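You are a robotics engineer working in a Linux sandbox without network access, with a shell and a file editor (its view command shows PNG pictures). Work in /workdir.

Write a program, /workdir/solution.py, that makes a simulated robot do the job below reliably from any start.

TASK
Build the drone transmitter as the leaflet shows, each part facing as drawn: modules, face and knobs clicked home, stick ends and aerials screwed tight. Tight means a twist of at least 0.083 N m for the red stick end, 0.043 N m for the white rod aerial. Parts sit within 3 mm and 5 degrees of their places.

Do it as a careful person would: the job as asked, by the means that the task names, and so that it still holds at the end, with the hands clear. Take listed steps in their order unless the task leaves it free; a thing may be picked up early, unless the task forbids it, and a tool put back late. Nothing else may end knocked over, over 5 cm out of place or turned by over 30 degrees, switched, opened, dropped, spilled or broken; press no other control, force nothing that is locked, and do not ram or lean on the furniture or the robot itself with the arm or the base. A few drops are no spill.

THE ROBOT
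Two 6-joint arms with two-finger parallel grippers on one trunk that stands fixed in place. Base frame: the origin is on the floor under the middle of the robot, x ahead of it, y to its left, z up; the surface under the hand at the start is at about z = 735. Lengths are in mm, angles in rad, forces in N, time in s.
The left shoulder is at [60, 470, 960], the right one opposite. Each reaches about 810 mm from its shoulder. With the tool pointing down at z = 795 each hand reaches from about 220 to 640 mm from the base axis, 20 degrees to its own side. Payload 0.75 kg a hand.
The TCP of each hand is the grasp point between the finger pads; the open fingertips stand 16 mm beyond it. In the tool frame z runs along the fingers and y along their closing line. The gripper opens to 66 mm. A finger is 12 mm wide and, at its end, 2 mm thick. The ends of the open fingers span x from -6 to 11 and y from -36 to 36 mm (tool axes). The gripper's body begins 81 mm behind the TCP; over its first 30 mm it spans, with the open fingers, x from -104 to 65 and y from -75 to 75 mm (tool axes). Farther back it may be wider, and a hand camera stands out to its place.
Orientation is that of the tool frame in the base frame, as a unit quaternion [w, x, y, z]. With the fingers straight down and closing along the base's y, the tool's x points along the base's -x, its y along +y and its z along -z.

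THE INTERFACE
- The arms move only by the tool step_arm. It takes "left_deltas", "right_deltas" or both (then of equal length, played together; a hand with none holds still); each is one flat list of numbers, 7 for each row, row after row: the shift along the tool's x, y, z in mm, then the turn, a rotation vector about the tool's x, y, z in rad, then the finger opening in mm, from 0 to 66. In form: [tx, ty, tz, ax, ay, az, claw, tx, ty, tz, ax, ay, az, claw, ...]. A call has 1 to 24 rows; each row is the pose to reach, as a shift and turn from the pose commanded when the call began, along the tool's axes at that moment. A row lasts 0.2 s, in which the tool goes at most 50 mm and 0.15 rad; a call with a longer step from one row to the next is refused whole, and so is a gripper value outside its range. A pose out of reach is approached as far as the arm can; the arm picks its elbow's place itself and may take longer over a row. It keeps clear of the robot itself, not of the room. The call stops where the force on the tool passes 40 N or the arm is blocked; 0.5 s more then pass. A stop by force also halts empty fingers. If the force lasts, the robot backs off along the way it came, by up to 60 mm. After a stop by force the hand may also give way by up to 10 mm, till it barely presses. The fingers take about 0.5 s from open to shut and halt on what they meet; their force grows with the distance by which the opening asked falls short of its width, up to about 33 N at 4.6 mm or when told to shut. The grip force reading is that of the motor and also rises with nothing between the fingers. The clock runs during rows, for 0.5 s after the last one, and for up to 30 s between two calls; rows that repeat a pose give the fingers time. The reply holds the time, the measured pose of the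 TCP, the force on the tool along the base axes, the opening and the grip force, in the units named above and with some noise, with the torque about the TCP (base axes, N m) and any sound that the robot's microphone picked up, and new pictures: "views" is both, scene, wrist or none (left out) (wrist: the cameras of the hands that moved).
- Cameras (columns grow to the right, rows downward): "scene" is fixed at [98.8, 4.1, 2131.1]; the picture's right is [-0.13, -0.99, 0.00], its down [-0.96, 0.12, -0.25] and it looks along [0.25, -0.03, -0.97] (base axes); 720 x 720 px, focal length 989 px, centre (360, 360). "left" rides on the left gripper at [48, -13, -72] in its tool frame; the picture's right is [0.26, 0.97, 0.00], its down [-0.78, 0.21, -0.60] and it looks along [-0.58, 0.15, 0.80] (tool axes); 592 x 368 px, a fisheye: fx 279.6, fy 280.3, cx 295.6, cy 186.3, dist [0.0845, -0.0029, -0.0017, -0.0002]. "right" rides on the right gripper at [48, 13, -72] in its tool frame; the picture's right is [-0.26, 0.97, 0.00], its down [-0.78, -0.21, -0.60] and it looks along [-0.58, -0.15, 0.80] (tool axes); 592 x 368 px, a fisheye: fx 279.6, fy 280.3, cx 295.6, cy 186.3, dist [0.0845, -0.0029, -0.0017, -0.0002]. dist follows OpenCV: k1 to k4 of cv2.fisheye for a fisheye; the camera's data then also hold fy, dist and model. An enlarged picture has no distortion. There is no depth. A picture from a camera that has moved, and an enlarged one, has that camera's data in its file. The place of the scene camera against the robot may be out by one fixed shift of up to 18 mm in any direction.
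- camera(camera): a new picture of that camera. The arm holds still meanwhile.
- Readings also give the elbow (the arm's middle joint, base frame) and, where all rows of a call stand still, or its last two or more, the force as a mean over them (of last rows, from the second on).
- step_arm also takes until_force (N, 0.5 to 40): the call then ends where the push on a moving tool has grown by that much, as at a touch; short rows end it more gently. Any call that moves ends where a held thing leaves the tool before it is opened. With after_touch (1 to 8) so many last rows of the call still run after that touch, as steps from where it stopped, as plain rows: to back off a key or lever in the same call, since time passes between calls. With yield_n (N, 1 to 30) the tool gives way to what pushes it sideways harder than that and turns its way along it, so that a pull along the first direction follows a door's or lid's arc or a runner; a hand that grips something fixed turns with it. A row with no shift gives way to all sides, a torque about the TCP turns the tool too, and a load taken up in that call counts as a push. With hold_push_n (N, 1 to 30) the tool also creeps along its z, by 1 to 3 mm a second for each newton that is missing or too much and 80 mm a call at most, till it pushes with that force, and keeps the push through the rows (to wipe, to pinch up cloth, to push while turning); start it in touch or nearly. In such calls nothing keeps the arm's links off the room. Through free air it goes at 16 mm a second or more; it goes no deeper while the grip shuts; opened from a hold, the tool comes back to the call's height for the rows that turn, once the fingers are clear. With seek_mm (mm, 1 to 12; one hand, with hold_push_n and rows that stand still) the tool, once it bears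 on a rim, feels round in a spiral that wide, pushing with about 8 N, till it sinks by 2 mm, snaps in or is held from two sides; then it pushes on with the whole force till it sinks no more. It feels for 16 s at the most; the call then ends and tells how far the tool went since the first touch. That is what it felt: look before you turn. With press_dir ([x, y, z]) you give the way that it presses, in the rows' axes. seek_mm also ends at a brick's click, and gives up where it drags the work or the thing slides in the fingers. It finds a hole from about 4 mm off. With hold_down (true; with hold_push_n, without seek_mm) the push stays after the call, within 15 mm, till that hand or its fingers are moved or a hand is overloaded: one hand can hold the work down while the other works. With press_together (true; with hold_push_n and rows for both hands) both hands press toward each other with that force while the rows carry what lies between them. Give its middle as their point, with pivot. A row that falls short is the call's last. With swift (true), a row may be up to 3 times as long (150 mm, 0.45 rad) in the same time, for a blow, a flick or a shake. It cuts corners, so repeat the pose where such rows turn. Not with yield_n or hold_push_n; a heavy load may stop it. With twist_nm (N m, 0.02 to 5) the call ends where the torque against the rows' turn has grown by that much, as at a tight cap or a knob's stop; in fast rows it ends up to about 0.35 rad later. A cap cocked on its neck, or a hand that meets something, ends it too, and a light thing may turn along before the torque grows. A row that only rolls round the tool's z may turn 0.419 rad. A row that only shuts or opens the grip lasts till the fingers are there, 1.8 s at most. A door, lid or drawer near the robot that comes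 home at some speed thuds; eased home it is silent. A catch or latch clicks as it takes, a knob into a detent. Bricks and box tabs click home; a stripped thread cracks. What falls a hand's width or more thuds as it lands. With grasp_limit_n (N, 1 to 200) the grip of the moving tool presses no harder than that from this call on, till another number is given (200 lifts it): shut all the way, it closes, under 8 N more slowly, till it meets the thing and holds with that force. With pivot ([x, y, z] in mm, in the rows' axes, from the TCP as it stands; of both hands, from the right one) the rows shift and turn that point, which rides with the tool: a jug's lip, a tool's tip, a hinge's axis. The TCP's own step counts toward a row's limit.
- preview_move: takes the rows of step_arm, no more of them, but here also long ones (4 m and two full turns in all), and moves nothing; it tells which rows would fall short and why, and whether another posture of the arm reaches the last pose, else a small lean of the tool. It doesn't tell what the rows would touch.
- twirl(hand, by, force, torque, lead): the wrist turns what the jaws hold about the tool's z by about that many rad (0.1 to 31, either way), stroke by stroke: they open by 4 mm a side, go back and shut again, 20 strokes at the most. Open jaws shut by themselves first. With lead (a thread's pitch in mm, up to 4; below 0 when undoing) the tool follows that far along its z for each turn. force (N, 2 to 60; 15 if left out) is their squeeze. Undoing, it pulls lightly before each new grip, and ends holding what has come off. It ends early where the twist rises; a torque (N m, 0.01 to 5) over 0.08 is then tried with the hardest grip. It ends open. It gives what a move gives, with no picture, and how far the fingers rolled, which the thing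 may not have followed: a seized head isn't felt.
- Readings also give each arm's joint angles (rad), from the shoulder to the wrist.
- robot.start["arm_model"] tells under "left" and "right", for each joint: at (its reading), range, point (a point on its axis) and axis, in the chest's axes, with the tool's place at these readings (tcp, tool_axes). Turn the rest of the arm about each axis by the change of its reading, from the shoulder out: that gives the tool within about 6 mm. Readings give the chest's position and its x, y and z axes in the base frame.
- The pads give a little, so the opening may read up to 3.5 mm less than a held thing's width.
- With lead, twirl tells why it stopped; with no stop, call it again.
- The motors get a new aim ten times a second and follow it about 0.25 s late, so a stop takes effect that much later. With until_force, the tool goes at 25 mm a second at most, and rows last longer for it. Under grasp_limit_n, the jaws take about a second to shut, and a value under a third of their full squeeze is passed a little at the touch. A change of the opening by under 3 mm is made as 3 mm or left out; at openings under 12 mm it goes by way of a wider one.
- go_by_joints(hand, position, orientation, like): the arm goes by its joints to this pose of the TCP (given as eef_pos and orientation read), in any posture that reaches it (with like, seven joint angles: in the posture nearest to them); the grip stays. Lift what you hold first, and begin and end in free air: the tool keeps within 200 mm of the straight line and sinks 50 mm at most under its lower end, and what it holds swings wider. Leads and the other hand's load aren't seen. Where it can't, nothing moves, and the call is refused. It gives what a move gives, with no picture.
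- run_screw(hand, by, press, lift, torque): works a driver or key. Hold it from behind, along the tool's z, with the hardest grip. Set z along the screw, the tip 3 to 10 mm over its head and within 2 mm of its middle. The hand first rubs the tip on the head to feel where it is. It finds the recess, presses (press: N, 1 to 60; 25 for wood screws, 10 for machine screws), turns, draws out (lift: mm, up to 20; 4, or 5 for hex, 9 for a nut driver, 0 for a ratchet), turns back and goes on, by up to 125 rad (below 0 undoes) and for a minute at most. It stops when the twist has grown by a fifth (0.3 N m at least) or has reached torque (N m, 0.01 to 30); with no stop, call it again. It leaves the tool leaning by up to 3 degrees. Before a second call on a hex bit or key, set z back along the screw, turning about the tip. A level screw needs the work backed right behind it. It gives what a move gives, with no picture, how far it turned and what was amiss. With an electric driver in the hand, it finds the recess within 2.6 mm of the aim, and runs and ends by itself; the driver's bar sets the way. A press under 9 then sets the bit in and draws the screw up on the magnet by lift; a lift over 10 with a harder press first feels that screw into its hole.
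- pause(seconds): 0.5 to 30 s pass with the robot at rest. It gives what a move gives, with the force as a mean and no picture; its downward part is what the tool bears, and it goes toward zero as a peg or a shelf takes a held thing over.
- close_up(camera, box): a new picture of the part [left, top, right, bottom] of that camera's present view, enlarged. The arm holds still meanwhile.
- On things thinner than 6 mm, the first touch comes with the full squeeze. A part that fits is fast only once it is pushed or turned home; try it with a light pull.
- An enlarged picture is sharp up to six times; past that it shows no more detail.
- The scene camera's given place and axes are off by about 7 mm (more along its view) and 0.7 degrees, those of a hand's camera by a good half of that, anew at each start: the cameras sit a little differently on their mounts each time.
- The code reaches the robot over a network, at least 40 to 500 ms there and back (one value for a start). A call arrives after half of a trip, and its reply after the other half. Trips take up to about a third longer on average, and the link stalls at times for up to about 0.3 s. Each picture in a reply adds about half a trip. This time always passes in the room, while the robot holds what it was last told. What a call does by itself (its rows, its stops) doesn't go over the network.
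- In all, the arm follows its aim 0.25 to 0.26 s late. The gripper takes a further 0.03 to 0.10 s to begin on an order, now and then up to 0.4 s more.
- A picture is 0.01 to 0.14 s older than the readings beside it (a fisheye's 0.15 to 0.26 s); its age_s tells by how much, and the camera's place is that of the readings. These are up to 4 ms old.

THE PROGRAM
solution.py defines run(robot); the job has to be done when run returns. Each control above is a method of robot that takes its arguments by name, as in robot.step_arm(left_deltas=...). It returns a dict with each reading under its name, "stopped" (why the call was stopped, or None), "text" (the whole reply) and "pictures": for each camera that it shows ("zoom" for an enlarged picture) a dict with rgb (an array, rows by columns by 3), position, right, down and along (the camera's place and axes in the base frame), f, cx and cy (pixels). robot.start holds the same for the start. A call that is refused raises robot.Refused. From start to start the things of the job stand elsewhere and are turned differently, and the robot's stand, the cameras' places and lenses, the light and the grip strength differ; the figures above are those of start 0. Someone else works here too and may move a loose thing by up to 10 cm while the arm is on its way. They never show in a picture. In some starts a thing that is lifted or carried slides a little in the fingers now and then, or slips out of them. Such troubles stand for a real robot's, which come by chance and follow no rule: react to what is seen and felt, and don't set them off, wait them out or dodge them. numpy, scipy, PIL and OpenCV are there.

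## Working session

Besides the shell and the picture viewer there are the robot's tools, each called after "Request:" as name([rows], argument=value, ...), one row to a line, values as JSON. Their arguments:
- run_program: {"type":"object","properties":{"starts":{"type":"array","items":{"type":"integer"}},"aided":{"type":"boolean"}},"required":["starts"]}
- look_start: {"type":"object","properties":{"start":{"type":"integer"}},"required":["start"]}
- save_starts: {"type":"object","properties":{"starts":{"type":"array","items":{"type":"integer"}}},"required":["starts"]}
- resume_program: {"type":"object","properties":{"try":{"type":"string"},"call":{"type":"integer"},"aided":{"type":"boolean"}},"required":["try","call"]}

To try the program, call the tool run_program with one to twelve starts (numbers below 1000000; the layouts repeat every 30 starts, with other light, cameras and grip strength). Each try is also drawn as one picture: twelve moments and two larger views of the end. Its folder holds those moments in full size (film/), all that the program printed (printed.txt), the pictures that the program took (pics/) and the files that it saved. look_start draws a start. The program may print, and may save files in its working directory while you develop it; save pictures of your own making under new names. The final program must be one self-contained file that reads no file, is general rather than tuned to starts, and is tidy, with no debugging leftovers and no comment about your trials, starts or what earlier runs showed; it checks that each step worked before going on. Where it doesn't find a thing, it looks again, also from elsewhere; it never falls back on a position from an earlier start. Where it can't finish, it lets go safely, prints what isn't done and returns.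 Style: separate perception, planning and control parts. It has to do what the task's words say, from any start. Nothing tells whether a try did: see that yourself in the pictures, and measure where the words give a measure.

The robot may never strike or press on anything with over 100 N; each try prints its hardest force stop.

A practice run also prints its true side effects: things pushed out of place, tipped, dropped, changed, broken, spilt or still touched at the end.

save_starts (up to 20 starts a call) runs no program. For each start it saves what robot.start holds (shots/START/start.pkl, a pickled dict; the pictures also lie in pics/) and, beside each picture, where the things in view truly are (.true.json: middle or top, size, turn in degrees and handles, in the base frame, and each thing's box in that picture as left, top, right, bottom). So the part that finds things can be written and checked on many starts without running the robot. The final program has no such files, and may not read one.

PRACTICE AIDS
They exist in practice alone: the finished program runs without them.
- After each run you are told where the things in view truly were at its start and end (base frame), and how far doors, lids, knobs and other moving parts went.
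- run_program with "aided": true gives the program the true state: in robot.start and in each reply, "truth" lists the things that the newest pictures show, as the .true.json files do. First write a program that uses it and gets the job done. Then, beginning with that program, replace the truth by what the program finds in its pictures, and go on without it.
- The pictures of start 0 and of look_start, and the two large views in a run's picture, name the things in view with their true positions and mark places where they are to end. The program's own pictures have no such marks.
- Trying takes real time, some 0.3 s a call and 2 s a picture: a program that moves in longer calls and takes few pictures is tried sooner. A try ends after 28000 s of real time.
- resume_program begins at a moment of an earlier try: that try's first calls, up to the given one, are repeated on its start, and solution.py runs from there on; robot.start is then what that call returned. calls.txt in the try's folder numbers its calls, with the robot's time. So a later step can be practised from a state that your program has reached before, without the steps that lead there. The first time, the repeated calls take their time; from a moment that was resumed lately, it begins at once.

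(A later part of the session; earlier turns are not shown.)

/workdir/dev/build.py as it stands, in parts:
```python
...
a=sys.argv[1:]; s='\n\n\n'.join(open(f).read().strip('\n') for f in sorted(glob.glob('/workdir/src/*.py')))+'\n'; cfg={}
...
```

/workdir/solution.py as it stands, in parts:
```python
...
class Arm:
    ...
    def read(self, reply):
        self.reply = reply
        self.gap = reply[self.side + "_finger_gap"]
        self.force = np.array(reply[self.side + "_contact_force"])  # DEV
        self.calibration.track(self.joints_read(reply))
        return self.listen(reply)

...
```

```bash
cd /workdir && cp -r src /tmp/src_ctx15a && python3 dev/build.py --final && awk 'length>120' solution.py | wc -l; grep -n "DEV\|log(\|keep(\|checkpoint\|open(\|pickle\|TODO\|start [0-9]\|print(" solution.py | head; python3 -m pyflakes solution.py 2>&1 | head; python3 - <<'EOF'
import ast,re,collections
s=open('/workdir/solution.py').read(); t=ast.parse(s)
names=collections.Counter(re.findall(r'[A-Za-z_]\w*',s))
un=[]
for n in ast.walk(t):
    if isinstance(n,(ast.FunctionDef,ast.ClassDef)) and names[n.name]<2 and not n.name.startswith('__'): un.append(n.name)
    if isinstance(n,ast.Assign):
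        for x in ast.walk(n.targets[0]):
            if isinstance(x,ast.Name) and isinstance(x.ctx,ast.Store) and names[x.id]<2: un.append(x.id)
            if isinstance(x,ast.Attribute) and isinstance(x.ctx,ast.Store) and names[x.attr]<2: un.append(x.attr)
print('unused',un)
# unused locals
for f in ast.walk(t):
    if isinstance(f,ast.FunctionDef):
        st={x.id for x in ast.walk(f) if isinstance(x,ast.Name) and isinstance(x.ctx,ast.Store)}|{a.arg for a in f.args.args}
        ld={x.id for x in ast.walk(f) if isinstance(x,ast.Name) and isinstance(x.ctx,ast.Load)}
        d=st-ld-{'_','self'}
        if d: print(f.name,d)
EOF
sed -n 1,20p solution.py; grep -n "^# [A-Z]" solution.py
```

```text
2793 lines {}
0
714:        self.tone = np.log(cv2.GaussianBlur(self.rgb.astype(np.float32), (0, 0), 0.8) + 25)
719:        smooth = np.log(cv2.GaussianBlur(self.rgb.astype(np.float32), (0, 0), 1.3) + 8)
725:        likely = (red < -0.3) & (red > -1.1) & (green < -0.08) & (green > -0.5) & (bright > np.log(55))
815:                  for image in (np.log(view.rgb[..., :2].sum(2, dtype=np.float32) + 10), view.mat.astype(np.uint8)))
876:    return np.log(np.stack([colours, colours / np.maximum(SHINE[material, None], 1)], 1) + 25)
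1064:    colours = np.log(colours + (255 - colours) * np.minimum(glare, 1) + 8) - np.log(ALBEDO[MATERIAL["mat"]] + 8)
1312:def footprint(view, kind, T):
1347:            if 0.12 < blob.area / footprint(view, kind, kind.resting(middle, rest)) < 4:
1434:    gain = np.log(np.sqrt(shares) @ np.exp(swatch.gain.reshape(len(COLOURS), 2, -1).max(1)) / np.sqrt(shares).sum())
2790:        print("The transmitter is built.")
python3.13: No module named pyflakes
unused []
"""Builds the drone transmitter of the leaflet with two soft arms.

Sections: geometry, shapes of the parts, perception, planning, control, the job.
Lengths are in mm, angles in rad. A pose is a 4 x 4 matrix.
"""
import itertools
from contextlib import suppress
from dataclasses import dataclass, replace
from functools import cached_property

import cv2
import numpy as np
from scipy.spatial import ConvexHull
from scipy.spatial.transform import Rotation

cv2.setNumThreads(1)


# =============================================================================
# Geometry
20:# Geometry
103:# Kinematics
269:# Shapes
272:# The colour of each material's level faces, under a light that makes the mat look as given.
694:# Perception: pictures, and the camera's true place from the grid of the mat
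870:# Perception: fitting a shape to the edges in a picture
1050:# Perception: telling things apart by their colours
1125:# Perception: what lies where on the table
1422:# Perception: a part that lies any way on or against other things
1494:# Planning: room for the hand, postures, ways
1632:# Planning: how to take a part, and where to put it
1990:# Control: one arm with its gripper and camera
1995:# A joint's aim less its reading: in the middle of its friction, and how much more it takes to slide it.
1996:# The second rows are for each unit of the hand's lever about the shoulder.
2222:# Control: looking for things, taking them, leaving them, fitting them
2609:# The job
```

```bash
cd /workdir && grep -v "# DEV$" src/70_arm.py
```

```text
# =============================================================================
# Control: one arm with its gripper and camera
# =============================================================================

ROW_SHIFT, ROW_TURN, MOST_ROWS = 45.0, 0.135, 24
REST_ROWS = 2  # the arm trails its aim, and a picture is older than its readings
# A joint's aim less its reading: in the middle of its friction, and how much more it takes to slide it.
# The second rows are for each unit of the hand's lever about the shoulder.
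DROOP = 1e-3 * np.array([[0.5, -2.4, -4.4, 0, 0, 0], [0, -14.5, -1, 0, 0, 0]])
FRICTION = 1e-3 * np.array([[3, 12.2, 6.5, 3.5, 3.5, 2.5], [0, 5.6, 0, 0, 0, 0]])
GIVE = 1e-3 / np.array([110, 200, 250, 30, 55, 20])  # rad of lead for each N mm of torque
POSE_WEIGHTS = np.array([1, 1, 1, 45, 45, 45])  # mm that count as much as a mm or a rad of error
WIDE_BOX = [86, 0, 506, 368]


class Arm:
    """Moves the tool to true poses in spite of soft joints that stick."""

    def __init__(self, robot, side):
        start = robot.start
        self.robot, self.side = robot, side
        self.chain = Chain(start["arm_model"][side], np.array(start["chest position"]))
        self.lens = start["pictures"][side]
        self.calibration = Calibration(self.chain, self.joints_read(start))
        self.clicked = False  # whether something has been heard to snap home
        self.read(start)
        self.mount = self.stated_mount = inverse(self.chain.forward(self.q)) @ View(self.lens).read
        self.load, self.grasp = None, None  # the thing in the fingers, and its pose in the tool's frame
        self.bias = np.zeros(6)  # what the joints have lately needed beyond their usual lead
        self.aim = self.aim_for(self.q)  # the joints as commanded
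        self.opening = FULL_GAP
        self.failures = []  # poses of the tool at which something went wrong
        self.mat_colour = View(self.lens).mat_colour

    @property
    def q(self):
        return self.calibration.q

    @property
    def tool(self):
        return self.calibration.tool(self.q)

    @property
    def foot(self):
        """The middle of the load's underside, in the tool's frame."""
        return self.grasp[:3, 3]

    def joints_read(self, reply):
        w, x, y, z = reply[self.side + "_orientation"]
        return self.chain.refine(np.array(reply[self.side + "_joint angles"])[MOVING_JOINTS] * self.chain.signs,
                                 pose(reply[self.side + "_eef_pos"], Rotation.from_quat([x, y, z, w]).as_matrix()))

    def read(self, reply):
        self.reply = reply
        self.gap = reply[self.side + "_finger_gap"]
        self.calibration.track(self.joints_read(reply))
        return self.listen(reply)

    def listen(self, reply):
        self.clicked |= any(line.startswith("heard") and ("snap" in line or "click" in line)
                            for line in reply["text"].splitlines())
        return reply

    def aim_for(self, q, step=0.0):
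        """The aim at which the joints end a step at q; those with no step are left in the middle of their friction."""
        lever = (1, self.chain.load(q)[1])
        return q + lever @ DROOP + np.sign(step) * (np.abs(step) > 0.0012) * (lever @ FRICTION) + self.bias

    def fix_aim(self):
        """Commands the present aim as an absolute pose, so that it is known exactly again. For free air only."""
        T, like = self.chain.forward(self.aim), np.zeros(7)
        like[MOVING_JOINTS] = self.aim * self.chain.signs
        with suppress(self.robot.Refused):
            orientation = np.roll(Rotation.from_matrix(T[:3, :3]).as_quat(), 1).tolist()
            self.read(self.robot.go_by_joints(
                hand=self.side, position=T[:3, 3].tolist(), orientation=orientation, like=like.tolist()))

    def send(self, poses, **options):
        """One call with rows through these poses, which are given as the readings give them; False if it fell short."""
        back = inverse(self.chain.forward(self.aim))
        rows = [[*(back @ T)[:3, 3], *rotvec(back @ T), self.opening] for T in poses]
        reply = self.read(self.robot.step_arm(**{self.side + "_deltas": np.ravel(rows).tolist()}, **options))
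        done = not reply["stopped"] and not any("out of reach" in name for name in reply)
        self.aim = self.chain.joints(poses[-1]) if done else self.aim_for(self.q)
        return done

    def follow(self, aims, pace=1.0, **options):
        """Runs through joint aims in rows that are short enough; False if it was stopped."""
        poses, last = [], self.aim
        for aim in aims:
            step = difference(self.chain.forward(aim), self.chain.forward(last))
            turn = max(norm(step[3:]), np.abs(aim - last).max())
            count = int(1.1 * max(norm(step[:3]) / ROW_SHIFT, turn / ROW_TURN) / pace) + 1
            poses += [self.chain.forward(last + (aim - last) * k / count) for k in range(1, count + 1)]
            last = aim
        poses += poses[-1:] * REST_ROWS
        return all(self.send(poses[first:first + MOST_ROWS], **options) for first in range(0, len(poses), MOST_ROWS))

    def step_joints(self, step):
        """Moves the joints by a small step, and learns from how far they get."""
        before = self.q
        done = self.follow([self.aim_for(before + step, step)])
        moved = self.q - before
        needed = np.where(np.abs(moved) > 0.002, self.aim - self.aim_for(self.q, moved), 0.004 * np.sign(step))
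        self.bias = np.clip(self.bias + 0.35 * needed, -0.008, 0.008)
        return done

    def glide(self, poses, pace=1.0):
        """Moves through true poses of the tool; each joint's aim leads it by its friction."""
        goals = [self.q] + [self.calibration.joints(T) for T in poses]
        self.bias = self.bias / 2
        return self.follow([self.aim_for(goal, goal - last) for last, goal in zip(goals, goals[1:])], pace)

    def miss(self, T, point):
        """The nudge that a point of the tool lacks to its place under the pose T."""
        return difference(T @ pose(point), self.tool @ pose(point))

    def jacobian_at(self, point):
        return carried(self.tool[:3, 3], apply(self.tool, point)) @ self.calibration.jacobian()

    def settle(self, T, point=(0, 0, FINGERTIP), across=0.6, upright=1.5, turn=0.9 * DEG, yaw=0.9 * DEG):
        """Small steps until a point of the tool is in place; the light wrist takes the last of them."""
        weights = POSE_WEIGHTS * (1, 1, 0.3, 1, 1, 1)
        for slack in 1 + np.maximum(np.arange(14) - 5, 0) / 6:
            miss = self.miss(T, point)
            if (np.r_[norm(miss[:2]), np.abs(miss[2:])] < slack * np.array([across, upright, turn, turn, yaw])).all():
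                break
            J = self.jacobian_at(point)
            step = np.linalg.solve(J.T * weights ** 2 @ J + np.diag([1e3] * 3 + [1] * 3), J.T * weights ** 2 @ miss)
            heavy = J[:, :3] * step[:3]
            sideways = np.abs(step[0]) * norm(J[:2, 0]) > 0.5 * slack * turn * self.chain.hand
            in_plane = abs(miss[2]) > 0.8 * slack * upright or abs(step[1:3].sum() + step[4]) + abs(
                norm(heavy[:2, 1:].sum(1)) / self.chain.hand) > 0.7 * slack * turn
            step[:3] *= np.array([sideways, in_plane, in_plane]) & (np.abs(step[:3]) > 0.0012)
            light = J[:, 3:] * weights[:, None]
            step[3:] = np.linalg.solve(light.T @ light + np.eye(3), light.T @ (weights * (miss - J[:, :3] @ step[:3])))
            step[3:] *= np.abs(step[3:]) > np.array([0.55 * across / self.chain.hand] * 2 + [0.5 * yaw])
            if not self.step_joints(step):
                break

    def press(self, goal, point, most, guided=0.0, enough=lambda: False):
        """Lowers a point of the tool toward its place, pushing with up to so many N where it is held up.

        Waist and elbow rest, and the push is shared out among the joints so that it acts straight down.
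        Less than guided mm above its place, it lets the work steer it. Returns how far above its place it stays.
        """
        force, stalls, waits, height = 0.0, 0, 0, -self.miss(goal, point)[2]
        for _ in range(30):
            wanted = self.miss(goal, point) * (height > guided)
            waits = waits + 1 if norm(wanted[:2]) > 0.8 and force < 5 and waits < 2 else 0
            wanted[2], joints = (0, [3, 4, 5]) if waits else (-2, [1, 3, 4, 5])
            J, step = self.jacobian_at(point), np.zeros(6)
            step[joints] = np.linalg.lstsq(J[:, joints] * POSE_WEIGHTS[:, None], wanted * POSE_WEIGHTS, rcond=None)[0]
            start = self.aim_for(self.q, step) - force * GIVE * J[2]
            stopped = not self.follow([start, start + step])
            sunk, height = height + self.miss(goal, point)[2], -self.miss(goal, point)[2]
            if not waits:
                stalls = stalls + 1 if force >= most and sunk < 0.3 else 0
                force = np.clip(force + (2 - sunk) * (0.9 if force < 3 else 2.5), -1, most)
            if stopped or enough() or height < -4 or stalls > (height > 1):
                break
        return height

    def wiggle(self):
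        """Circles and twists the tool a little while it keeps up its push."""
        angles = np.linspace(0, 4 * np.pi, 17)
        ways = np.c_[np.zeros((17, 3)), np.sin(angles), np.cos(angles), np.sin(1.5 * angles)]
        self.follow(self.aim + 0.022 * np.sin(angles / 4)[:, None] * ways)

    def roll(self, spin, push=0.0):
        """Rolls the tool till its last joint reads spin, pushing with so many N; a load's foot keeps its place."""
        start = self.aim_for(self.q) - push * GIVE * self.calibration.jacobian()[2]
        aims = np.linspace(start, np.r_[start[:5], spin], int(abs(spin - start[5]) / (0.3 if push else 0.4)) + 2)
        if self.load is None:
            return self.send([self.chain.forward(aim) for aim in aims])
        feet = np.array([apply(self.chain.forward(aim), self.foot)[:2] for aim in aims])
        aims[:, 3:5] += np.linalg.solve(self.jacobian_at(self.foot)[:2, 3:5], (feet[0] - feet).T).T
        return self.follow(aims)

    @property
    def twist(self):
        """The torque that holds against a roll of the tool."""
        return -np.array(self.reply[self.side + "_torque"]) @ self.tool[:3, 2]

    def relax(self, **options):
        self.follow([self.aim_for(self.q)], **options)

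    def grip(self, opening, **options):
        self.opening = float(np.clip(opening, 0, FULL_GAP))
        self.relax(**options)

    def box_around(self, points, margin):
        """The box in the camera's own wide-angle picture that holds these points."""
        local = apply(inverse(self.tool @ self.mount), points)
        angle = np.arctan2(norm(local[:, :2]), local[:, 2])
        radius = angle * np.polyval([*self.lens["dist"][::-1], 1], angle ** 2) * self.lens["f"]
        pixels = unit(local[:, :2]) * radius[:, None] + (self.lens["cx"], self.lens["cy"])
        size = np.array(self.lens["rgb"].shape[1::-1])
        low, high = np.clip(pixels.min(0) - margin, 0, size), np.clip(pixels.max(0) + margin, 0, size)
        middle, half = np.clip((low + high) / 2, 30, size - 30), max((high - low).max() / 2, 32)
        return np.r_[np.maximum(middle - half, 0), np.minimum(middle + half, size)].astype(int).tolist()

    def look(self, points=None, margin=12):
        """A wide view, which also improves the calibration, or an enlarged one of some points."""
        box = WIDE_BOX if points is None else self.box_around(points, margin)
        view = View(self.listen(self.robot.close_up(camera=self.side, box=box))["pictures"]["zoom"], self.mat_colour)
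        self.calibration.track(self.chain.refine(self.q, view.read @ inverse(self.stated_mount)))
        view.hand = fingers_mesh(self.gap).moved(inverse(self.mount))
        view.T, cov = self.calibration.camera(self.mount)
        view.located = False
        if points is None:
            found = locate_on_grid(view, cov)
            if found:
                self.calibration.learn(self.mount, *found)
                view.T, view.located, self.mat_colour = self.tool @ self.mount, True, view.mat_colour
        if self.load:
            self.load.T = self.tool @ self.grasp
        return view

    def find_mount(self):
        """Sets the camera's true place on the gripper by the outline of the fingers; True if it is sure."""
        view = View(self.robot.close_up(camera=self.side, box=WIDE_BOX)["pictures"]["zoom"])
        view.T = self.stated_mount
        fingers, best = fingers_mesh(self.gap), Estimate(np.eye(4), None)
        for shift in (0, -5, 5, 0):
            start = pose(best.T[:3, 3] + EZ * shift)
            found = fit(view, fingers, within(start, 3.5, 0.005), least_contrast=0.6)
            best = max(best, found, key=lambda estimate: estimate.support)
        self.mount = inverse(best.T) @ self.stated_mount
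        return best.support > 0.7
```

```bash
cd /workdir && cp solution.py /tmp/final_ctx15.py && md5sum solution.py
```

```text
e701baa6a610dfb2c14ab13a54a8ccf3  solution.py
```

Request:
run_program(starts=[290,291,292,293,294,295,296,297,298,299,300,301])

```text
start 290: the program ran to its end; ended at 3252 s after 1869 calls; force stops 0; side effects: none; picture: runs/058_start290/film.png
truly, at the start (base frame, mm): grey transmitter base middle [605.0, -37.0, 749.0], turned -101.0 degrees; green transmitter board middle [677.0, 189.0, 743.0], turned -108.0 degrees; teal transmitter battery middle [444.0, 154.0, 747.0], turned 54.0 degrees; control stick unit middle [588.0, 165.0, 762.0], turned -24.0 degrees; orange toggle switch unit middle [420.0, 241.0, 761.0], turned -150.0 degrees; silver vibration motor middle [491.0, 261.0, 748.0], turned 30.0 degrees; control stick unit middle [703.0, 320.0, 762.0], turned -41.0 degrees; orange toggle switch unit middle [482.0, 417.0, 761.0], turned -78.0 degrees; silver vibration motor middle [475.0, 349.0, 748.0], turned -18.0 degrees; blue display module middle [390.0, 38.0, 744.0], turned -173.0 degrees; silver radio module middle [580.0, 225.0, 744.0], turned 160.0 degrees; cream transmitter face middle [576.0, -323.0, 751.0], turned -76.0 degrees; red stick end middle [463.0, -117.0, 741.0], turned -165.0 degrees; yellow-topped knob middle [387.0, -349.0, 742.0], turned 87.0 degrees; white rod aerial middle [418.0, -241.0, 793.0], turned -122.0 degrees; red stick end middle [388.0, 121.0, 741.0], turned -71.0 degrees
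truly, at the end (base frame, mm): grey transmitter base middle [508.0, -360.0, 749.0], turned -118.0 degrees; green transmitter board middle [512.0, -362.0, 749.0], turned -118.0 degrees; teal transmitter battery middle [458.0, -333.0, 753.0], turned -118.0 degrees; control stick unit middle [530.0, -313.0, 768.0], turned -118.0 degrees; orange toggle switch unit middle [570.0, -329.0, 767.0], turned 62.0 degrees; silver vibration motor middle [487.0, -286.0, 754.0], turned -88.0 degrees; control stick unit middle [482.0, -405.0, 768.0], turned 62.0 degrees; orange toggle switch unit middle [517.0, -429.0, 767.0], turned -118.0 degrees; blue display module middle [496.0, -353.0, 760.0], turned -118.0 degrees; silver radio module middle [528.0, -371.0, 759.0], turned 62.0 degrees; cream transmitter face middle [499.0, -355.0, 772.0], turned -118.0 degrees; red stick end middle [482.0, -405.0, 795.0], turned 44.0 degrees; yellow-topped knob middle [557.0, -355.0, 782.0], turned -152.0 degrees; white rod aerial middle [552.0, -428.0, 803.0], turned -149.0 degrees; red stick end middle [530.0, -313.0, 795.0], turned -66.0 degrees; yellow-topped knob middle [532.0, -403.0, 782.0], turned -53.0 degrees
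The transmitter is built.

start 291: the program ran to its end; ended at 2389 s after 1746 calls; force stops 0; side effects: none; picture: runs/058_start291/film.png
truly, at the start (base frame, mm): grey transmitter base middle [558.0, -41.0, 749.0], turned -92.0 degrees; green transmitter board middle [511.0, 219.0, 743.0], turned -40.0 degrees; teal transmitter battery middle [367.0, 32.0, 747.0], turned 65.0 degrees; control stick unit middle [691.0, 255.0, 762.0], turned 153.0 degrees; orange toggle switch unit middle [404.0, 285.0, 761.0], turned -163.0 degrees; silver vibration motor middle [504.0, 78.0, 748.0], turned -132.0 degrees; control stick unit middle [583.0, 94.0, 762.0], turned -81.0 degrees; orange toggle switch unit middle [377.0, 133.0, 761.0], turned -79.0 degrees; silver vibration motor middle [363.0, -44.0, 748.0], turned -103.0 degrees; blue display module middle [475.0, 336.0, 744.0], turned 168.0 degrees; silver radio module middle [666.0, 350.0, 744.0], turned 77.0 degrees; cream transmitter face middle [600.0, -348.0, 751.0], turned 6.0 degrees; red stick end middle [320.0, -177.0, 741.0], turned -28.0 degrees; yellow-topped knob middle [404.0, -515.0, 742.0], turned 158.0 degrees; white rod aerial middle [375.0, -331.0, 793.0], turned -114.0 degrees; red stick end middle [389.0, -162.0, 741.0], turned 86.0 degrees
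truly, at the end (base frame, mm): grey transmitter base middle [416.0, -189.0, 749.0], turned -144.0 degrees; green transmitter board middle [418.0, -191.0, 749.0], turned -144.0 degrees; teal transmitter battery middle [383.0, -142.0, 753.0], turned -144.0 degrees; control stick unit middle [373.0, -217.0, 768.0], turned 36.0 degrees; orange toggle switch unit middle [395.0, -254.0, 767.0], turned 36.0 degrees; silver vibration motor middle [340.0, -178.0, 754.0], turned -142.0 degrees; control stick unit middle [457.0, -156.0, 768.0], turned -144.0 degrees; orange toggle switch unit middle [486.0, -189.0, 767.0], turned -144.0 degrees; silver vibration motor middle [431.0, -112.0, 754.0], turned -143.0 degrees; blue display module middle [408.0, -177.0, 760.0], turned -144.0 degrees; silver radio module middle [429.0, -207.0, 759.0], turned 36.0 degrees; cream transmitter face middle [410.0, -180.0, 772.0], turned -144.0 degrees; red stick end middle [457.0, -156.0, 795.0], turned 58.0 degrees; yellow-topped knob middle [462.0, -206.0, 782.0], turned -168.0 degrees; white rod aerial middle [425.0, -269.0, 803.0], turned -115.0 degrees; red stick end middle [373.0, -217.0, 795.0], turned 133.0 degrees
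The transmitter is built.

start 292: the program ran to its end; ended at 2409 s after 1795 calls; force stops 0; side effects: none; picture: runs/058_start292/film.png
truly, at the start (base frame, mm): grey transmitter base middle [527.0, 60.0, 749.0], turned 0.0 degrees; green transmitter board middle [708.0, 183.0, 743.0], turned -162.0 degrees; teal transmitter battery middle [377.0, -77.0, 747.0], turned 14.0 degrees; control stick unit middle [429.0, 256.0, 762.0], turned -81.0 degrees; orange toggle switch unit middle [583.0, 217.0, 761.0], turned 37.0 degrees; silver vibration motor middle [648.0, 155.0, 748.0], turned 138.0 degrees; control stick unit middle [471.0, 384.0, 762.0], turned -36.0 degrees; orange toggle switch unit middle [644.0, 307.0, 761.0], turned 162.0 degrees; silver vibration motor middle [497.0, 266.0, 748.0], turned 130.0 degrees; blue display module middle [628.0, 352.0, 744.0], turned -166.0 degrees; silver radio module middle [508.0, 193.0, 744.0], turned -126.0 degrees; cream transmitter face middle [650.0, -188.0, 751.0], turned -177.0 degrees; red stick end middle [512.0, -299.0, 741.0], turned 19.0 degrees; yellow-topped knob middle [438.0, -455.0, 742.0], turned -32.0 degrees; white rod aerial middle [450.0, -356.0, 793.0], turned -89.0 degrees; red stick end middle [432.0, -260.0, 741.0], turned 162.0 degrees
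truly, at the end (base frame, mm): grey transmitter base middle [429.0, -191.0, 749.0], turned 28.0 degrees; green transmitter board middle [428.0, -188.0, 749.0], turned 28.0 degrees; teal transmitter battery middle [456.0, -242.0, 753.0], turned 28.0 degrees; control stick unit middle [385.0, -218.0, 768.0], turned -152.0 degrees; orange toggle switch unit middle [361.0, -182.0, 767.0], turned 28.0 degrees; silver vibration motor middle [504.0, -212.0, 754.0], turned 119.0 degrees; control stick unit middle [477.0, -169.0, 768.0], turned 28.0 degrees; orange toggle switch unit middle [460.0, -129.0, 767.0], turned 28.0 degrees; silver vibration motor middle [405.0, -265.0, 754.0], turned 9.0 degrees; blue display module middle [436.0, -204.0, 760.0], turned 28.0 degrees; silver radio module middle [419.0, -172.0, 759.0], turned -152.0 degrees; cream transmitter face middle [434.0, -200.0, 772.0], turned 28.0 degrees; red stick end middle [477.0, -169.0, 795.0], turned -35.0 degrees; yellow-topped knob middle [434.0, -142.0, 782.0], turned -26.0 degrees; white rod aerial middle [432.0, -110.0, 803.0], turned -62.0 degrees; red stick end middle [385.0, -218.0, 795.0], turned 95.0 degrees
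The transmitter is built.

start 293: the program ran to its end; ended at 2495 s after 1870 calls; force stops 0; side effects: none; picture: runs/058_start293/film.png
truly, at the start (base frame, mm): grey transmitter base middle [498.0, 108.0, 749.0], turned -150.0 degrees; green transmitter board middle [697.0, 354.0, 743.0], turned -38.0 degrees; teal transmitter battery middle [333.0, 266.0, 747.0], turned 24.0 degrees; control stick unit middle [379.0, 462.0, 762.0], turned 14.0 degrees; orange toggle switch unit middle [279.0, 343.0, 761.0], turned -139.0 degrees; silver vibration motor middle [426.0, 557.0, 748.0], turned -67.0 degrees; control stick unit middle [341.0, 180.0, 762.0], turned -13.0 degrees; orange toggle switch unit middle [504.0, 344.0, 761.0], turned 162.0 degrees; silver vibration motor middle [455.0, 346.0, 748.0], turned -165.0 degrees; blue display module middle [423.0, 260.0, 744.0], turned 56.0 degrees; silver radio module middle [487.0, 269.0, 744.0], turned 153.0 degrees; cream transmitter face middle [483.0, -162.0, 751.0], turned 98.0 degrees; red stick end middle [370.0, -49.0, 741.0], turned -7.0 degrees; yellow-topped knob middle [308.0, 118.0, 742.0], turned 148.0 degrees; white rod aerial middle [339.0, -160.0, 793.0], turned -93.0 degrees; red stick end middle [314.0, -103.0, 741.0], turned 126.0 degrees
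truly, at the end (base frame, mm): grey transmitter base middle [315.0, -36.0, 749.0], turned 165.0 degrees; green transmitter board middle [315.0, -39.0, 749.0], turned 165.0 degrees; teal transmitter battery middle [331.0, 20.0, 753.0], turned 165.0 degrees; control stick unit middle [266.0, -20.0, 768.0], turned 165.0 degrees; orange toggle switch unit middle [359.0, -90.0, 767.0], turned 165.0 degrees; silver vibration motor middle [276.0, 31.0, 754.0], turned 40.0 degrees; control stick unit middle [366.0, -47.0, 768.0], turned -15.0 degrees; orange toggle switch unit middle [251.0, -60.0, 767.0], turned 165.0 degrees; silver vibration motor middle [383.0, 2.0, 754.0], turned -165.0 degrees; blue display module middle [319.0, -22.0, 760.0], turned 165.0 degrees; silver radio module middle [310.0, -58.0, 759.0], turned -15.0 degrees; cream transmitter face middle [318.0, -26.0, 772.0], turned 165.0 degrees; red stick end middle [266.0, -20.0, 795.0], turned 173.0 degrees; yellow-topped knob middle [279.0, -69.0, 782.0], turned -106.0 degrees; white rod aerial middle [258.0, -93.0, 803.0], turned -92.0 degrees; red stick end middle [366.0, -47.0, 795.0], turned 143.0 degrees
The transmitter is built.

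start 294: the program ran to its end; ended at 2669 s after 1897 calls; force stops 0; side effects: none; picture: runs/058_start294/film.png
truly, at the start (base frame, mm): grey transmitter base middle [514.0, 157.0, 749.0], turned -89.0 degrees; green transmitter board middle [673.0, 500.0, 743.0], turned 140.0 degrees; teal transmitter battery middle [435.0, 473.0, 747.0], turned -102.0 degrees; control stick unit middle [370.0, 588.0, 762.0], turned -178.0 degrees; orange toggle switch unit middle [533.0, 275.0, 761.0], turned -128.0 degrees; silver vibration motor middle [310.0, 395.0, 748.0], turned 94.0 degrees; control stick unit middle [529.0, 430.0, 762.0], turned -160.0 degrees; orange toggle switch unit middle [632.0, 240.0, 761.0], turned 105.0 degrees; silver vibration motor middle [632.0, 166.0, 748.0], turned 129.0 degrees; blue display module middle [376.0, 357.0, 744.0], turned 163.0 degrees; silver radio module middle [511.0, 510.0, 744.0], turned -173.0 degrees; cream transmitter face middle [603.0, -71.0, 751.0], turned 118.0 degrees; red stick end middle [464.0, -172.0, 741.0], turned 167.0 degrees; yellow-topped knob middle [381.0, -20.0, 742.0], turned 83.0 degrees; white rod aerial middle [306.0, -98.0, 793.0], turned -81.0 degrees; red stick end middle [368.0, 184.0, 741.0], turned -167.0 degrees
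truly, at the end (base frame, mm): grey transmitter base middle [441.0, -169.0, 749.0], turned -117.0 degrees; green transmitter board middle [444.0, -170.0, 749.0], turned -117.0 degrees; teal transmitter battery middle [390.0, -143.0, 753.0], turned -117.0 degrees; control stick unit middle [415.0, -214.0, 768.0], turned 63.0 degrees; orange toggle switch unit middle [503.0, -137.0, 767.0], turned -117.0 degrees; silver vibration motor middle [368.0, -194.0, 754.0], turned 157.0 degrees; control stick unit middle [462.0, -121.0, 768.0], turned 63.0 degrees; orange toggle switch unit middle [452.0, -237.0, 767.0], turned -117.0 degrees; blue display module middle [428.0, -162.0, 760.0], turned -117.0 degrees; silver radio module middle [461.0, -178.0, 759.0], turned -117.0 degrees; cream transmitter face middle [432.0, -164.0, 772.0], turned -117.0 degrees; red stick end middle [462.0, -121.0, 795.0], turned 56.0 degrees; yellow-topped knob middle [491.0, -163.0, 782.0], turned 99.0 degrees; white rod aerial middle [486.0, -236.0, 803.0], turned -102.0 degrees; red stick end middle [415.0, -214.0, 795.0], turned 111.0 degrees; yellow-topped knob middle [466.0, -211.0, 782.0], turned 53.0 degrees
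The transmitter is built.

start 295: the program ran to its end; ended at 2115 s after 1566 calls; force stops 0; side effects: none; picture: runs/058_start295/film.png
truly, at the start (base frame, mm): grey transmitter base middle [461.0, -115.0, 749.0], turned -87.0 degrees; green transmitter board middle [334.0, 223.0, 743.0], turned -123.0 degrees; teal transmitter battery middle [291.0, -222.0, 747.0], turned 48.0 degrees; control stick unit middle [375.0, 64.0, 762.0], turned -130.0 degrees; orange toggle switch unit middle [449.0, 353.0, 761.0], turned 57.0 degrees; silver vibration motor middle [403.0, 123.0, 748.0], turned 5.0 degrees; control stick unit middle [471.0, 203.0, 762.0], turned 61.0 degrees; orange toggle switch unit middle [624.0, -75.0, 761.0], turned 48.0 degrees; silver vibration motor middle [607.0, -137.0, 748.0], turned 25.0 degrees; blue display module middle [265.0, 33.0, 744.0], turned 102.0 degrees; silver radio module middle [570.0, 69.0, 744.0], turned -41.0 degrees; cream transmitter face middle [524.0, -331.0, 751.0], turned 68.0 degrees; red stick end middle [330.0, -113.0, 741.0], turned 123.0 degrees; yellow-topped knob middle [306.0, -540.0, 742.0], turned 140.0 degrees; white rod aerial middle [274.0, -411.0, 793.0], turned -75.0 degrees; red stick end middle [332.0, -13.0, 741.0], turned 19.0 degrees
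truly, at the end (base frame, mm): grey transmitter base middle [379.0, -184.0, 749.0], turned -90.0 degrees; green transmitter board middle [383.0, -184.0, 749.0], turned -90.0 degrees; teal transmitter battery middle [322.0, -184.0, 753.0], turned -90.0 degrees; control stick unit middle [376.0, -132.0, 768.0], turned 90.0 degrees; orange toggle switch unit middle [419.0, -240.0, 767.0], turned 91.0 degrees; silver vibration motor middle [326.0, -240.0, 754.0], turned -33.0 degrees; control stick unit middle [376.0, -236.0, 768.0], turned 90.0 degrees; orange toggle switch unit middle [419.0, -128.0, 767.0], turned 90.0 degrees; blue display module middle [365.0, -184.0, 760.0], turned -90.0 degrees; silver radio module middle [402.0, -184.0, 759.0], turned 90.0 degrees; cream transmitter face middle [368.0, -184.0, 772.0], turned -90.0 degrees; red stick end middle [376.0, -132.0, 795.0], turned -152.0 degrees; yellow-topped knob middle [420.0, -157.0, 782.0], turned -148.0 degrees; white rod aerial middle [449.0, -144.0, 803.0], turned 1.0 degrees; red stick end middle [376.0, -236.0, 795.0], turned 127.0 degrees; yellow-topped knob middle [420.0, -211.0, 782.0], turned -154.0 degrees
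The transmitter is built.

start 296: the program ran to its end; ended at 2253 s after 1673 calls; force stops 0; side effects: none; picture: runs/058_start296/film.png
truly, at the start (base frame, mm): grey transmitter base middle [405.0, -3.0, 749.0], turned 83.0 degrees; green transmitter board middle [263.0, 256.0, 743.0], turned -12.0 degrees; teal transmitter battery middle [585.0, 249.0, 747.0], turned 57.0 degrees; control stick unit middle [378.0, 277.0, 762.0], turned -174.0 degrees; orange toggle switch unit middle [355.0, 128.0, 761.0], turned -179.0 degrees; silver vibration motor middle [410.0, 391.0, 748.0], turned 173.0 degrees; control stick unit middle [401.0, 451.0, 762.0], turned 3.0 degrees; orange toggle switch unit middle [356.0, 179.0, 761.0], turned -13.0 degrees; silver vibration motor middle [554.0, 91.0, 748.0], turned 117.0 degrees; blue display module middle [463.0, 147.0, 744.0], turned -98.0 degrees; silver radio module middle [277.0, 15.0, 744.0], turned -72.0 degrees; cream transmitter face middle [533.0, -384.0, 751.0], turned -135.0 degrees; red stick end middle [374.0, -203.0, 741.0], turned 144.0 degrees; yellow-topped knob middle [508.0, -228.0, 742.0], turned -105.0 degrees; white rod aerial middle [300.0, -268.0, 793.0], turned -98.0 degrees; red stick end middle [240.0, 135.0, 741.0], turned -87.0 degrees
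truly, at the end (base frame, mm): grey transmitter base middle [387.0, -163.0, 749.0], turned 41.0 degrees; green transmitter board middle [384.0, -160.0, 749.0], turned 41.0 degrees; teal transmitter battery middle [424.0, -206.0, 753.0], turned 41.0 degrees; control stick unit middle [349.0, -199.0, 768.0], turned -139.0 degrees; orange toggle switch unit middle [318.0, -169.0, 767.0], turned -139.0 degrees; silver vibration motor middle [464.0, -166.0, 754.0], turned 170.0 degrees; control stick unit middle [428.0, -130.0, 768.0], turned 41.0 degrees; orange toggle switch unit middle [403.0, -95.0, 767.0], turned 41.0 degrees; silver vibration motor middle [379.0, -240.0, 754.0], turned 70.0 degrees; blue display module middle [396.0, -174.0, 760.0], turned 41.0 degrees; silver radio module middle [372.0, -146.0, 759.0], turned -139.0 degrees; cream transmitter face middle [394.0, -170.0, 772.0], turned 41.0 degrees; red stick end middle [349.0, -199.0, 795.0], turned 67.0 degrees; yellow-topped knob middle [339.0, -148.0, 782.0], turned -80.0 degrees; white rod aerial middle [371.0, -83.0, 803.0], turned -50.0 degrees; red stick end middle [428.0, -130.0, 795.0], turned -72.0 degrees
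The transmitter is built.

start 297: the program ran to its end; ended at 2969 s after 1666 calls; force stops 0; side effects: none; picture: runs/058_start297/film.png
truly, at the start (base frame, mm): grey transmitter base middle [469.0, -78.0, 749.0], turned 104.0 degrees; green transmitter board middle [423.0, 253.0, 743.0], turned 146.0 degrees; teal transmitter battery middle [565.0, 134.0, 747.0], turned 158.0 degrees; control stick unit middle [373.0, 136.0, 762.0], turned -8.0 degrees; orange toggle switch unit middle [460.0, 383.0, 761.0], turned -32.0 degrees; silver vibration motor middle [421.0, -260.0, 748.0], turned -20.0 degrees; control stick unit middle [316.0, 239.0, 762.0], turned 91.0 degrees; orange toggle switch unit middle [600.0, 341.0, 761.0], turned 142.0 degrees; silver vibration motor middle [472.0, 165.0, 748.0], turned 45.0 degrees; blue display module middle [593.0, 243.0, 744.0], turned 60.0 degrees; silver radio module middle [255.0, 84.0, 744.0], turned 14.0 degrees; cream transmitter face middle [565.0, -325.0, 751.0], turned -71.0 degrees; red stick end middle [315.0, -53.0, 741.0], turned -81.0 degrees; yellow-topped knob middle [339.0, -112.0, 742.0], turned -134.0 degrees; white rod aerial middle [352.0, -242.0, 793.0], turned -100.0 degrees; red stick end middle [243.0, -366.0, 741.0], turned -133.0 degrees
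truly, at the end (base frame, mm): grey transmitter base middle [300.0, -108.0, 749.0], turned 89.0 degrees; green transmitter board middle [297.0, -108.0, 749.0], turned 89.0 degrees; teal transmitter battery middle [357.0, -109.0, 753.0], turned 89.0 degrees; control stick unit middle [302.0, -160.0, 768.0], turned 90.0 degrees; orange toggle switch unit middle [259.0, -164.0, 767.0], turned 89.0 degrees; silver vibration motor middle [353.0, -165.0, 754.0], turned 129.0 degrees; control stick unit middle [303.0, -56.0, 768.0], turned 89.0 degrees; orange toggle switch unit middle [260.0, -52.0, 767.0], turned 89.0 degrees; silver vibration motor middle [354.0, -53.0, 754.0], turned -47.0 degrees; blue display module middle [315.0, -108.0, 760.0], turned 89.0 degrees; silver radio module middle [278.0, -108.0, 759.0], turned 89.0 degrees; cream transmitter face middle [310.0, -108.0, 772.0], turned 89.0 degrees; red stick end middle [303.0, -56.0, 795.0], turned 126.0 degrees; yellow-topped knob middle [258.0, -135.0, 782.0], turned -55.0 degrees; white rod aerial middle [230.0, -68.0, 803.0], turned -61.0 degrees; red stick end middle [302.0, -160.0, 795.0], turned -25.0 degrees
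The transmitter is built.

start 298: the program ran to its end; ended at 2345 s after 1772 calls; force stops 0; side effects: none; picture: runs/058_start298/film.png
truly, at the start (base frame, mm): grey transmitter base middle [439.0, -40.0, 749.0], turned -91.0 degrees; green transmitter board middle [590.0, 56.0, 743.0], turned 12.0 degrees; teal transmitter battery middle [327.0, 135.0, 747.0], turned 135.0 degrees; control stick unit middle [406.0, 273.0, 762.0], turned 21.0 degrees; orange toggle switch unit middle [476.0, 327.0, 761.0], turned 96.0 degrees; silver vibration motor middle [290.0, -83.0, 748.0], turned 52.0 degrees; control stick unit middle [327.0, 393.0, 762.0], turned 103.0 degrees; orange toggle switch unit middle [604.0, 370.0, 761.0], turned 149.0 degrees; silver vibration motor middle [324.0, 293.0, 748.0], turned 82.0 degrees; blue display module middle [607.0, -16.0, 744.0], turned -5.0 degrees; silver radio module middle [312.0, 232.0, 744.0], turned -33.0 degrees; cream transmitter face middle [566.0, -341.0, 751.0], turned 89.0 degrees; red stick end middle [427.0, -200.0, 741.0], turned 12.0 degrees; yellow-topped knob middle [417.0, -338.0, 742.0], turned 173.0 degrees; white rod aerial middle [362.0, -291.0, 793.0], turned -103.0 degrees; red stick end middle [336.0, -177.0, 741.0], turned 106.0 degrees
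truly, at the end (base frame, mm): grey transmitter base middle [385.0, -161.0, 749.0], turned -110.0 degrees; green transmitter board middle [388.0, -162.0, 749.0], turned -110.0 degrees; teal transmitter battery middle [331.0, -142.0, 753.0], turned -110.0 degrees; control stick unit middle [400.0, -111.0, 768.0], turned 70.0 degrees; orange toggle switch unit middle [442.0, -122.0, 767.0], turned 70.0 degrees; control stick unit middle [365.0, -209.0, 768.0], turned -110.0 degrees; orange toggle switch unit middle [404.0, -227.0, 767.0], turned 70.0 degrees; silver vibration motor middle [316.0, -195.0, 754.0], turned 104.0 degrees; blue display module middle [371.0, -156.0, 760.0], turned -110.0 degrees; silver radio module middle [406.0, -169.0, 759.0], turned 70.0 degrees; cream transmitter face middle [375.0, -158.0, 772.0], turned -109.0 degrees; red stick end middle [400.0, -111.0, 795.0], turned 161.0 degrees; yellow-topped knob middle [433.0, -149.0, 782.0], turned 19.0 degrees; white rod aerial middle [438.0, -223.0, 803.0], turned -95.0 degrees; red stick end middle [365.0, -209.0, 795.0], turned 159.0 degrees; yellow-topped knob middle [415.0, -200.0, 782.0], turned 50.0 degrees
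The transmitter is built.

start 299: the program ran to its end; ended at 2275 s after 1773 calls; force stops 0; side effects: none; picture: runs/058_start299/film.png
truly, at the start (base frame, mm): grey transmitter base middle [502.0, -72.0, 749.0], turned 153.0 degrees; green transmitter board middle [364.0, 236.0, 743.0], turned -17.0 degrees; teal transmitter battery middle [522.0, 125.0, 747.0], turned 63.0 degrees; control stick unit middle [394.0, 120.0, 762.0], turned -146.0 degrees; orange toggle switch unit middle [469.0, 109.0, 761.0], turned -130.0 degrees; silver vibration motor middle [614.0, 126.0, 748.0], turned 139.0 degrees; control stick unit middle [447.0, 243.0, 762.0], turned 37.0 degrees; orange toggle switch unit middle [541.0, 284.0, 761.0], turned -175.0 degrees; silver vibration motor middle [343.0, -1.0, 748.0], turned -40.0 degrees; blue display module middle [614.0, 240.0, 744.0], turned 179.0 degrees; silver radio module middle [538.0, 190.0, 744.0], turned -20.0 degrees; cream transmitter face middle [542.0, -297.0, 751.0], turned -87.0 degrees; red stick end middle [465.0, -452.0, 741.0], turned 10.0 degrees; yellow-topped knob middle [423.0, -218.0, 742.0], turned 13.0 degrees; white rod aerial middle [389.0, -345.0, 793.0], turned -120.0 degrees; red stick end middle [342.0, -71.0, 741.0], turned -112.0 degrees
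truly, at the end (base frame, mm): grey transmitter base middle [371.0, -161.0, 749.0], turned 147.0 degrees; green transmitter board middle [369.0, -163.0, 749.0], turned 147.0 degrees; teal transmitter battery middle [402.0, -112.0, 753.0], turned 147.0 degrees; control stick unit middle [416.0, -186.0, 768.0], turned 147.0 degrees; orange toggle switch unit middle [396.0, -224.0, 767.0], turned 148.0 degrees; silver vibration motor middle [353.0, -85.0, 754.0], turned 62.0 degrees; control stick unit middle [329.0, -130.0, 768.0], turned 147.0 degrees; silver vibration motor middle [447.0, -145.0, 754.0], turned -97.0 degrees; blue display module middle [379.0, -148.0, 760.0], turned 147.0 degrees; silver radio module middle [359.0, -179.0, 759.0], turned 147.0 degrees; cream transmitter face middle [377.0, -152.0, 772.0], turned 147.0 degrees; red stick end middle [329.0, -130.0, 795.0], turned 155.0 degrees; yellow-topped knob middle [326.0, -181.0, 782.0], turned 57.0 degrees; white rod aerial middle [299.0, -198.0, 803.0], turned -79.0 degrees; red stick end middle [416.0, -186.0, 795.0], turned -86.0 degrees; yellow-topped knob middle [371.0, -210.0, 782.0], turned 48.0 degrees
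The transmitter is built.

start 300: the program ran to its end; ended at 2622 s after 1812 calls; force stops 0; side effects: none; picture: runs/058_start300/film.png
truly, at the start (base frame, mm): grey transmitter base middle [562.0, -70.0, 749.0], turned -30.0 degrees; green transmitter board middle [471.0, 98.0, 743.0], turned -75.0 degrees; teal transmitter battery middle [395.0, -94.0, 747.0], turned 27.0 degrees; control stick unit middle [667.0, 308.0, 762.0], turned 34.0 degrees; orange toggle switch unit middle [545.0, 272.0, 761.0], turned -176.0 degrees; silver vibration motor middle [381.0, 133.0, 748.0], turned -171.0 degrees; control stick unit middle [631.0, 155.0, 762.0], turned -92.0 degrees; orange toggle switch unit middle [395.0, 46.0, 761.0], turned -90.0 degrees; silver vibration motor middle [325.0, -137.0, 748.0], turned -176.0 degrees; blue display module middle [386.0, 292.0, 744.0], turned 163.0 degrees; silver radio module middle [637.0, 239.0, 744.0], turned -5.0 degrees; cream transmitter face middle [690.0, -339.0, 751.0], turned 161.0 degrees; red stick end middle [371.0, -212.0, 741.0], turned 86.0 degrees; yellow-topped knob middle [488.0, -314.0, 742.0], turned -69.0 degrees; white rod aerial middle [366.0, -319.0, 793.0], turned -120.0 degrees; red stick end middle [388.0, -38.0, 741.0], turned -87.0 degrees
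truly, at the end (base frame, mm): grey transmitter base middle [474.0, -340.0, 749.0], turned -9.0 degrees; green transmitter board middle [475.0, -336.0, 749.0], turned -9.0 degrees; teal transmitter battery middle [465.0, -396.0, 753.0], turned -9.0 degrees; control stick unit middle [423.0, -333.0, 768.0], turned 171.0 degrees; orange toggle switch unit middle [536.0, -309.0, 767.0], turned 171.0 degrees; silver vibration motor middle [521.0, -401.0, 754.0], turned 154.0 degrees; control stick unit middle [525.0, -351.0, 768.0], turned -9.0 degrees; orange toggle switch unit middle [425.0, -291.0, 767.0], turned -9.0 degrees; silver vibration motor middle [410.0, -383.0, 754.0], turned -82.0 degrees; blue display module middle [472.0, -354.0, 760.0], turned -10.0 degrees; silver radio module middle [478.0, -318.0, 759.0], turned -9.0 degrees; cream transmitter face middle [472.0, -350.0, 772.0], turned -9.0 degrees; red stick end middle [423.0, -333.0, 795.0], turned 90.0 degrees; yellow-topped knob middle [507.0, -303.0, 782.0], turned -47.0 degrees; white rod aerial middle [525.0, -277.0, 803.0], turned -114.0 degrees; red stick end middle [525.0, -351.0, 795.0], turned -174.0 degrees
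The transmitter is built.

start 301: the program ran to its end; ended at 2548 s after 1656 calls; force stops 0; side effects: none; picture: runs/058_start301/film.png
truly, at the start (base frame, mm): grey transmitter base middle [513.0, -116.0, 749.0], turned 38.0 degrees; green transmitter board middle [543.0, 370.0, 743.0], turned -74.0 degrees; teal transmitter battery middle [365.0, 193.0, 747.0], turned -105.0 degrees; control stick unit middle [510.0, 98.0, 762.0], turned -161.0 degrees; orange toggle switch unit middle [323.0, 54.0, 761.0], turned -162.0 degrees; silver vibration motor middle [423.0, 354.0, 748.0], turned -155.0 degrees; control stick unit middle [614.0, 57.0, 762.0], turned -167.0 degrees; orange toggle switch unit middle [328.0, -86.0, 761.0], turned 97.0 degrees; silver vibration motor middle [450.0, 46.0, 748.0], turned 32.0 degrees; blue display module middle [642.0, 240.0, 744.0], turned 129.0 degrees; silver radio module middle [345.0, 4.0, 744.0], turned -174.0 degrees; cream transmitter face middle [532.0, -380.0, 751.0], turned 103.0 degrees; red stick end middle [371.0, 40.0, 741.0], turned -25.0 degrees; yellow-topped knob middle [394.0, -301.0, 742.0], turned -176.0 degrees; white rod aerial middle [379.0, -373.0, 793.0], turned -121.0 degrees; red stick end middle [304.0, -171.0, 741.0], turned 172.0 degrees
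truly, at the end (base frame, mm): grey transmitter base middle [407.0, -206.0, 749.0], turned 10.0 degrees; teal transmitter battery middle [418.0, -262.0, 753.0], turned 10.0 degrees; control stick unit middle [356.0, -218.0, 768.0], turned -169.0 degrees; orange toggle switch unit middle [455.0, -156.0, 767.0], turned -170.0 degrees; silver vibration motor middle [472.0, -248.0, 754.0], turned -174.0 degrees; control stick unit middle [459.0, -199.0, 768.0], turned -170.0 degrees; orange toggle switch unit middle [345.0, -176.0, 767.0], turned 11.0 degrees; silver vibration motor middle [362.0, -269.0, 754.0], turned -92.0 degrees; blue display module middle [410.0, -220.0, 760.0], turned 10.0 degrees; silver radio module middle [403.0, -184.0, 759.0], turned -170.0 degrees; cream transmitter face middle [409.0, -216.0, 772.0], turned 10.0 degrees; red stick end middle [459.0, -199.0, 795.0], turned 164.0 degrees; yellow-topped knob middle [373.0, -170.0, 782.0], turned -146.0 degrees; white rod aerial middle [433.0, -130.0, 803.0], turned -95.0 degrees; red stick end middle [356.0, -218.0, 795.0], turned -27.0 degrees; yellow-topped knob middle [426.0, -161.0, 782.0], turned 141.0 degrees
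The transmitter is built.
```

```bash
cd /workdir; md5sum solution.py; ls runs/058_start290 runs/058_start290/film | head -30; head -c 900 runs/058_start290/calls.txt; echo; ls runs/058_start290/pics | wc -l; ls runs/058_start290/pics | tail -4; df -h /workdir | tail -1
```

```text
e701baa6a610dfb2c14ab13a54a8ccf3  solution.py
runs/058_start290:
calls.txt
film
film.png
pics
printed.txt
solution.py

runs/058_start290/film:
00_0s.png
01_69s.png
02_158s.png
03_315s.png
04_596s.png
05_828s.png
06_1131s.png
07_1541s.png
08_2104s.png
09_2457s.png
10_2873s.png
11_3252s.png
1 4.4 s step_arm
2 5.5 s go_by_joints
3 9.5 s step_arm
4 10.6 s go_by_joints
5 14.8 s step_arm
6 16.0 s go_by_joints
7 16.4 s close_up
8 18.6 s step_arm
9 19.8 s go_by_joints
10 20.3 s close_up
11 20.9 s close_up
12 21.9 s close_up
13 22.8 s close_up
14 23.6 s close_up
15 24.4 s close_up
16 25.2 s close_up
17 26.0 s close_up
18 29.2 s step_arm
19 30.3 s go_by_joints
20 30.8 s close_up
21 31.5 s close_up
22 32.4 s close_up
23 33.2 s close_up
24 36.0 s step_arm
25 37.3 s go_by_joints
26 37.8 s close_up
27 41.6 s step_arm
28 42.8 s go_by_joints
29 43.3 s close_up
30 44.1 s close_up
31 47.1 s step_arm
32 48.3 s go_by_joints
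33 48.8 s close_up
34 51.6 s step_arm
35 52.7 s go_by_joints
36 53.1 s close_up
37 57.0 s step_arm
38 58.2 s go_by_joints
39 58.6 s close_up
40 63.0 s step_arm
41 64.2 s go_by_joints
42 68.3 s step_arm
43 69.5 s go_by_joints
44 69.9 s close_up
45 72.2 s step_arm
46 73.2 s
922
991_zoom.json
991_zoom.png
992_zoom.json
992_zoom.png
/dev/vda        252G   54G   28G  66% /
```

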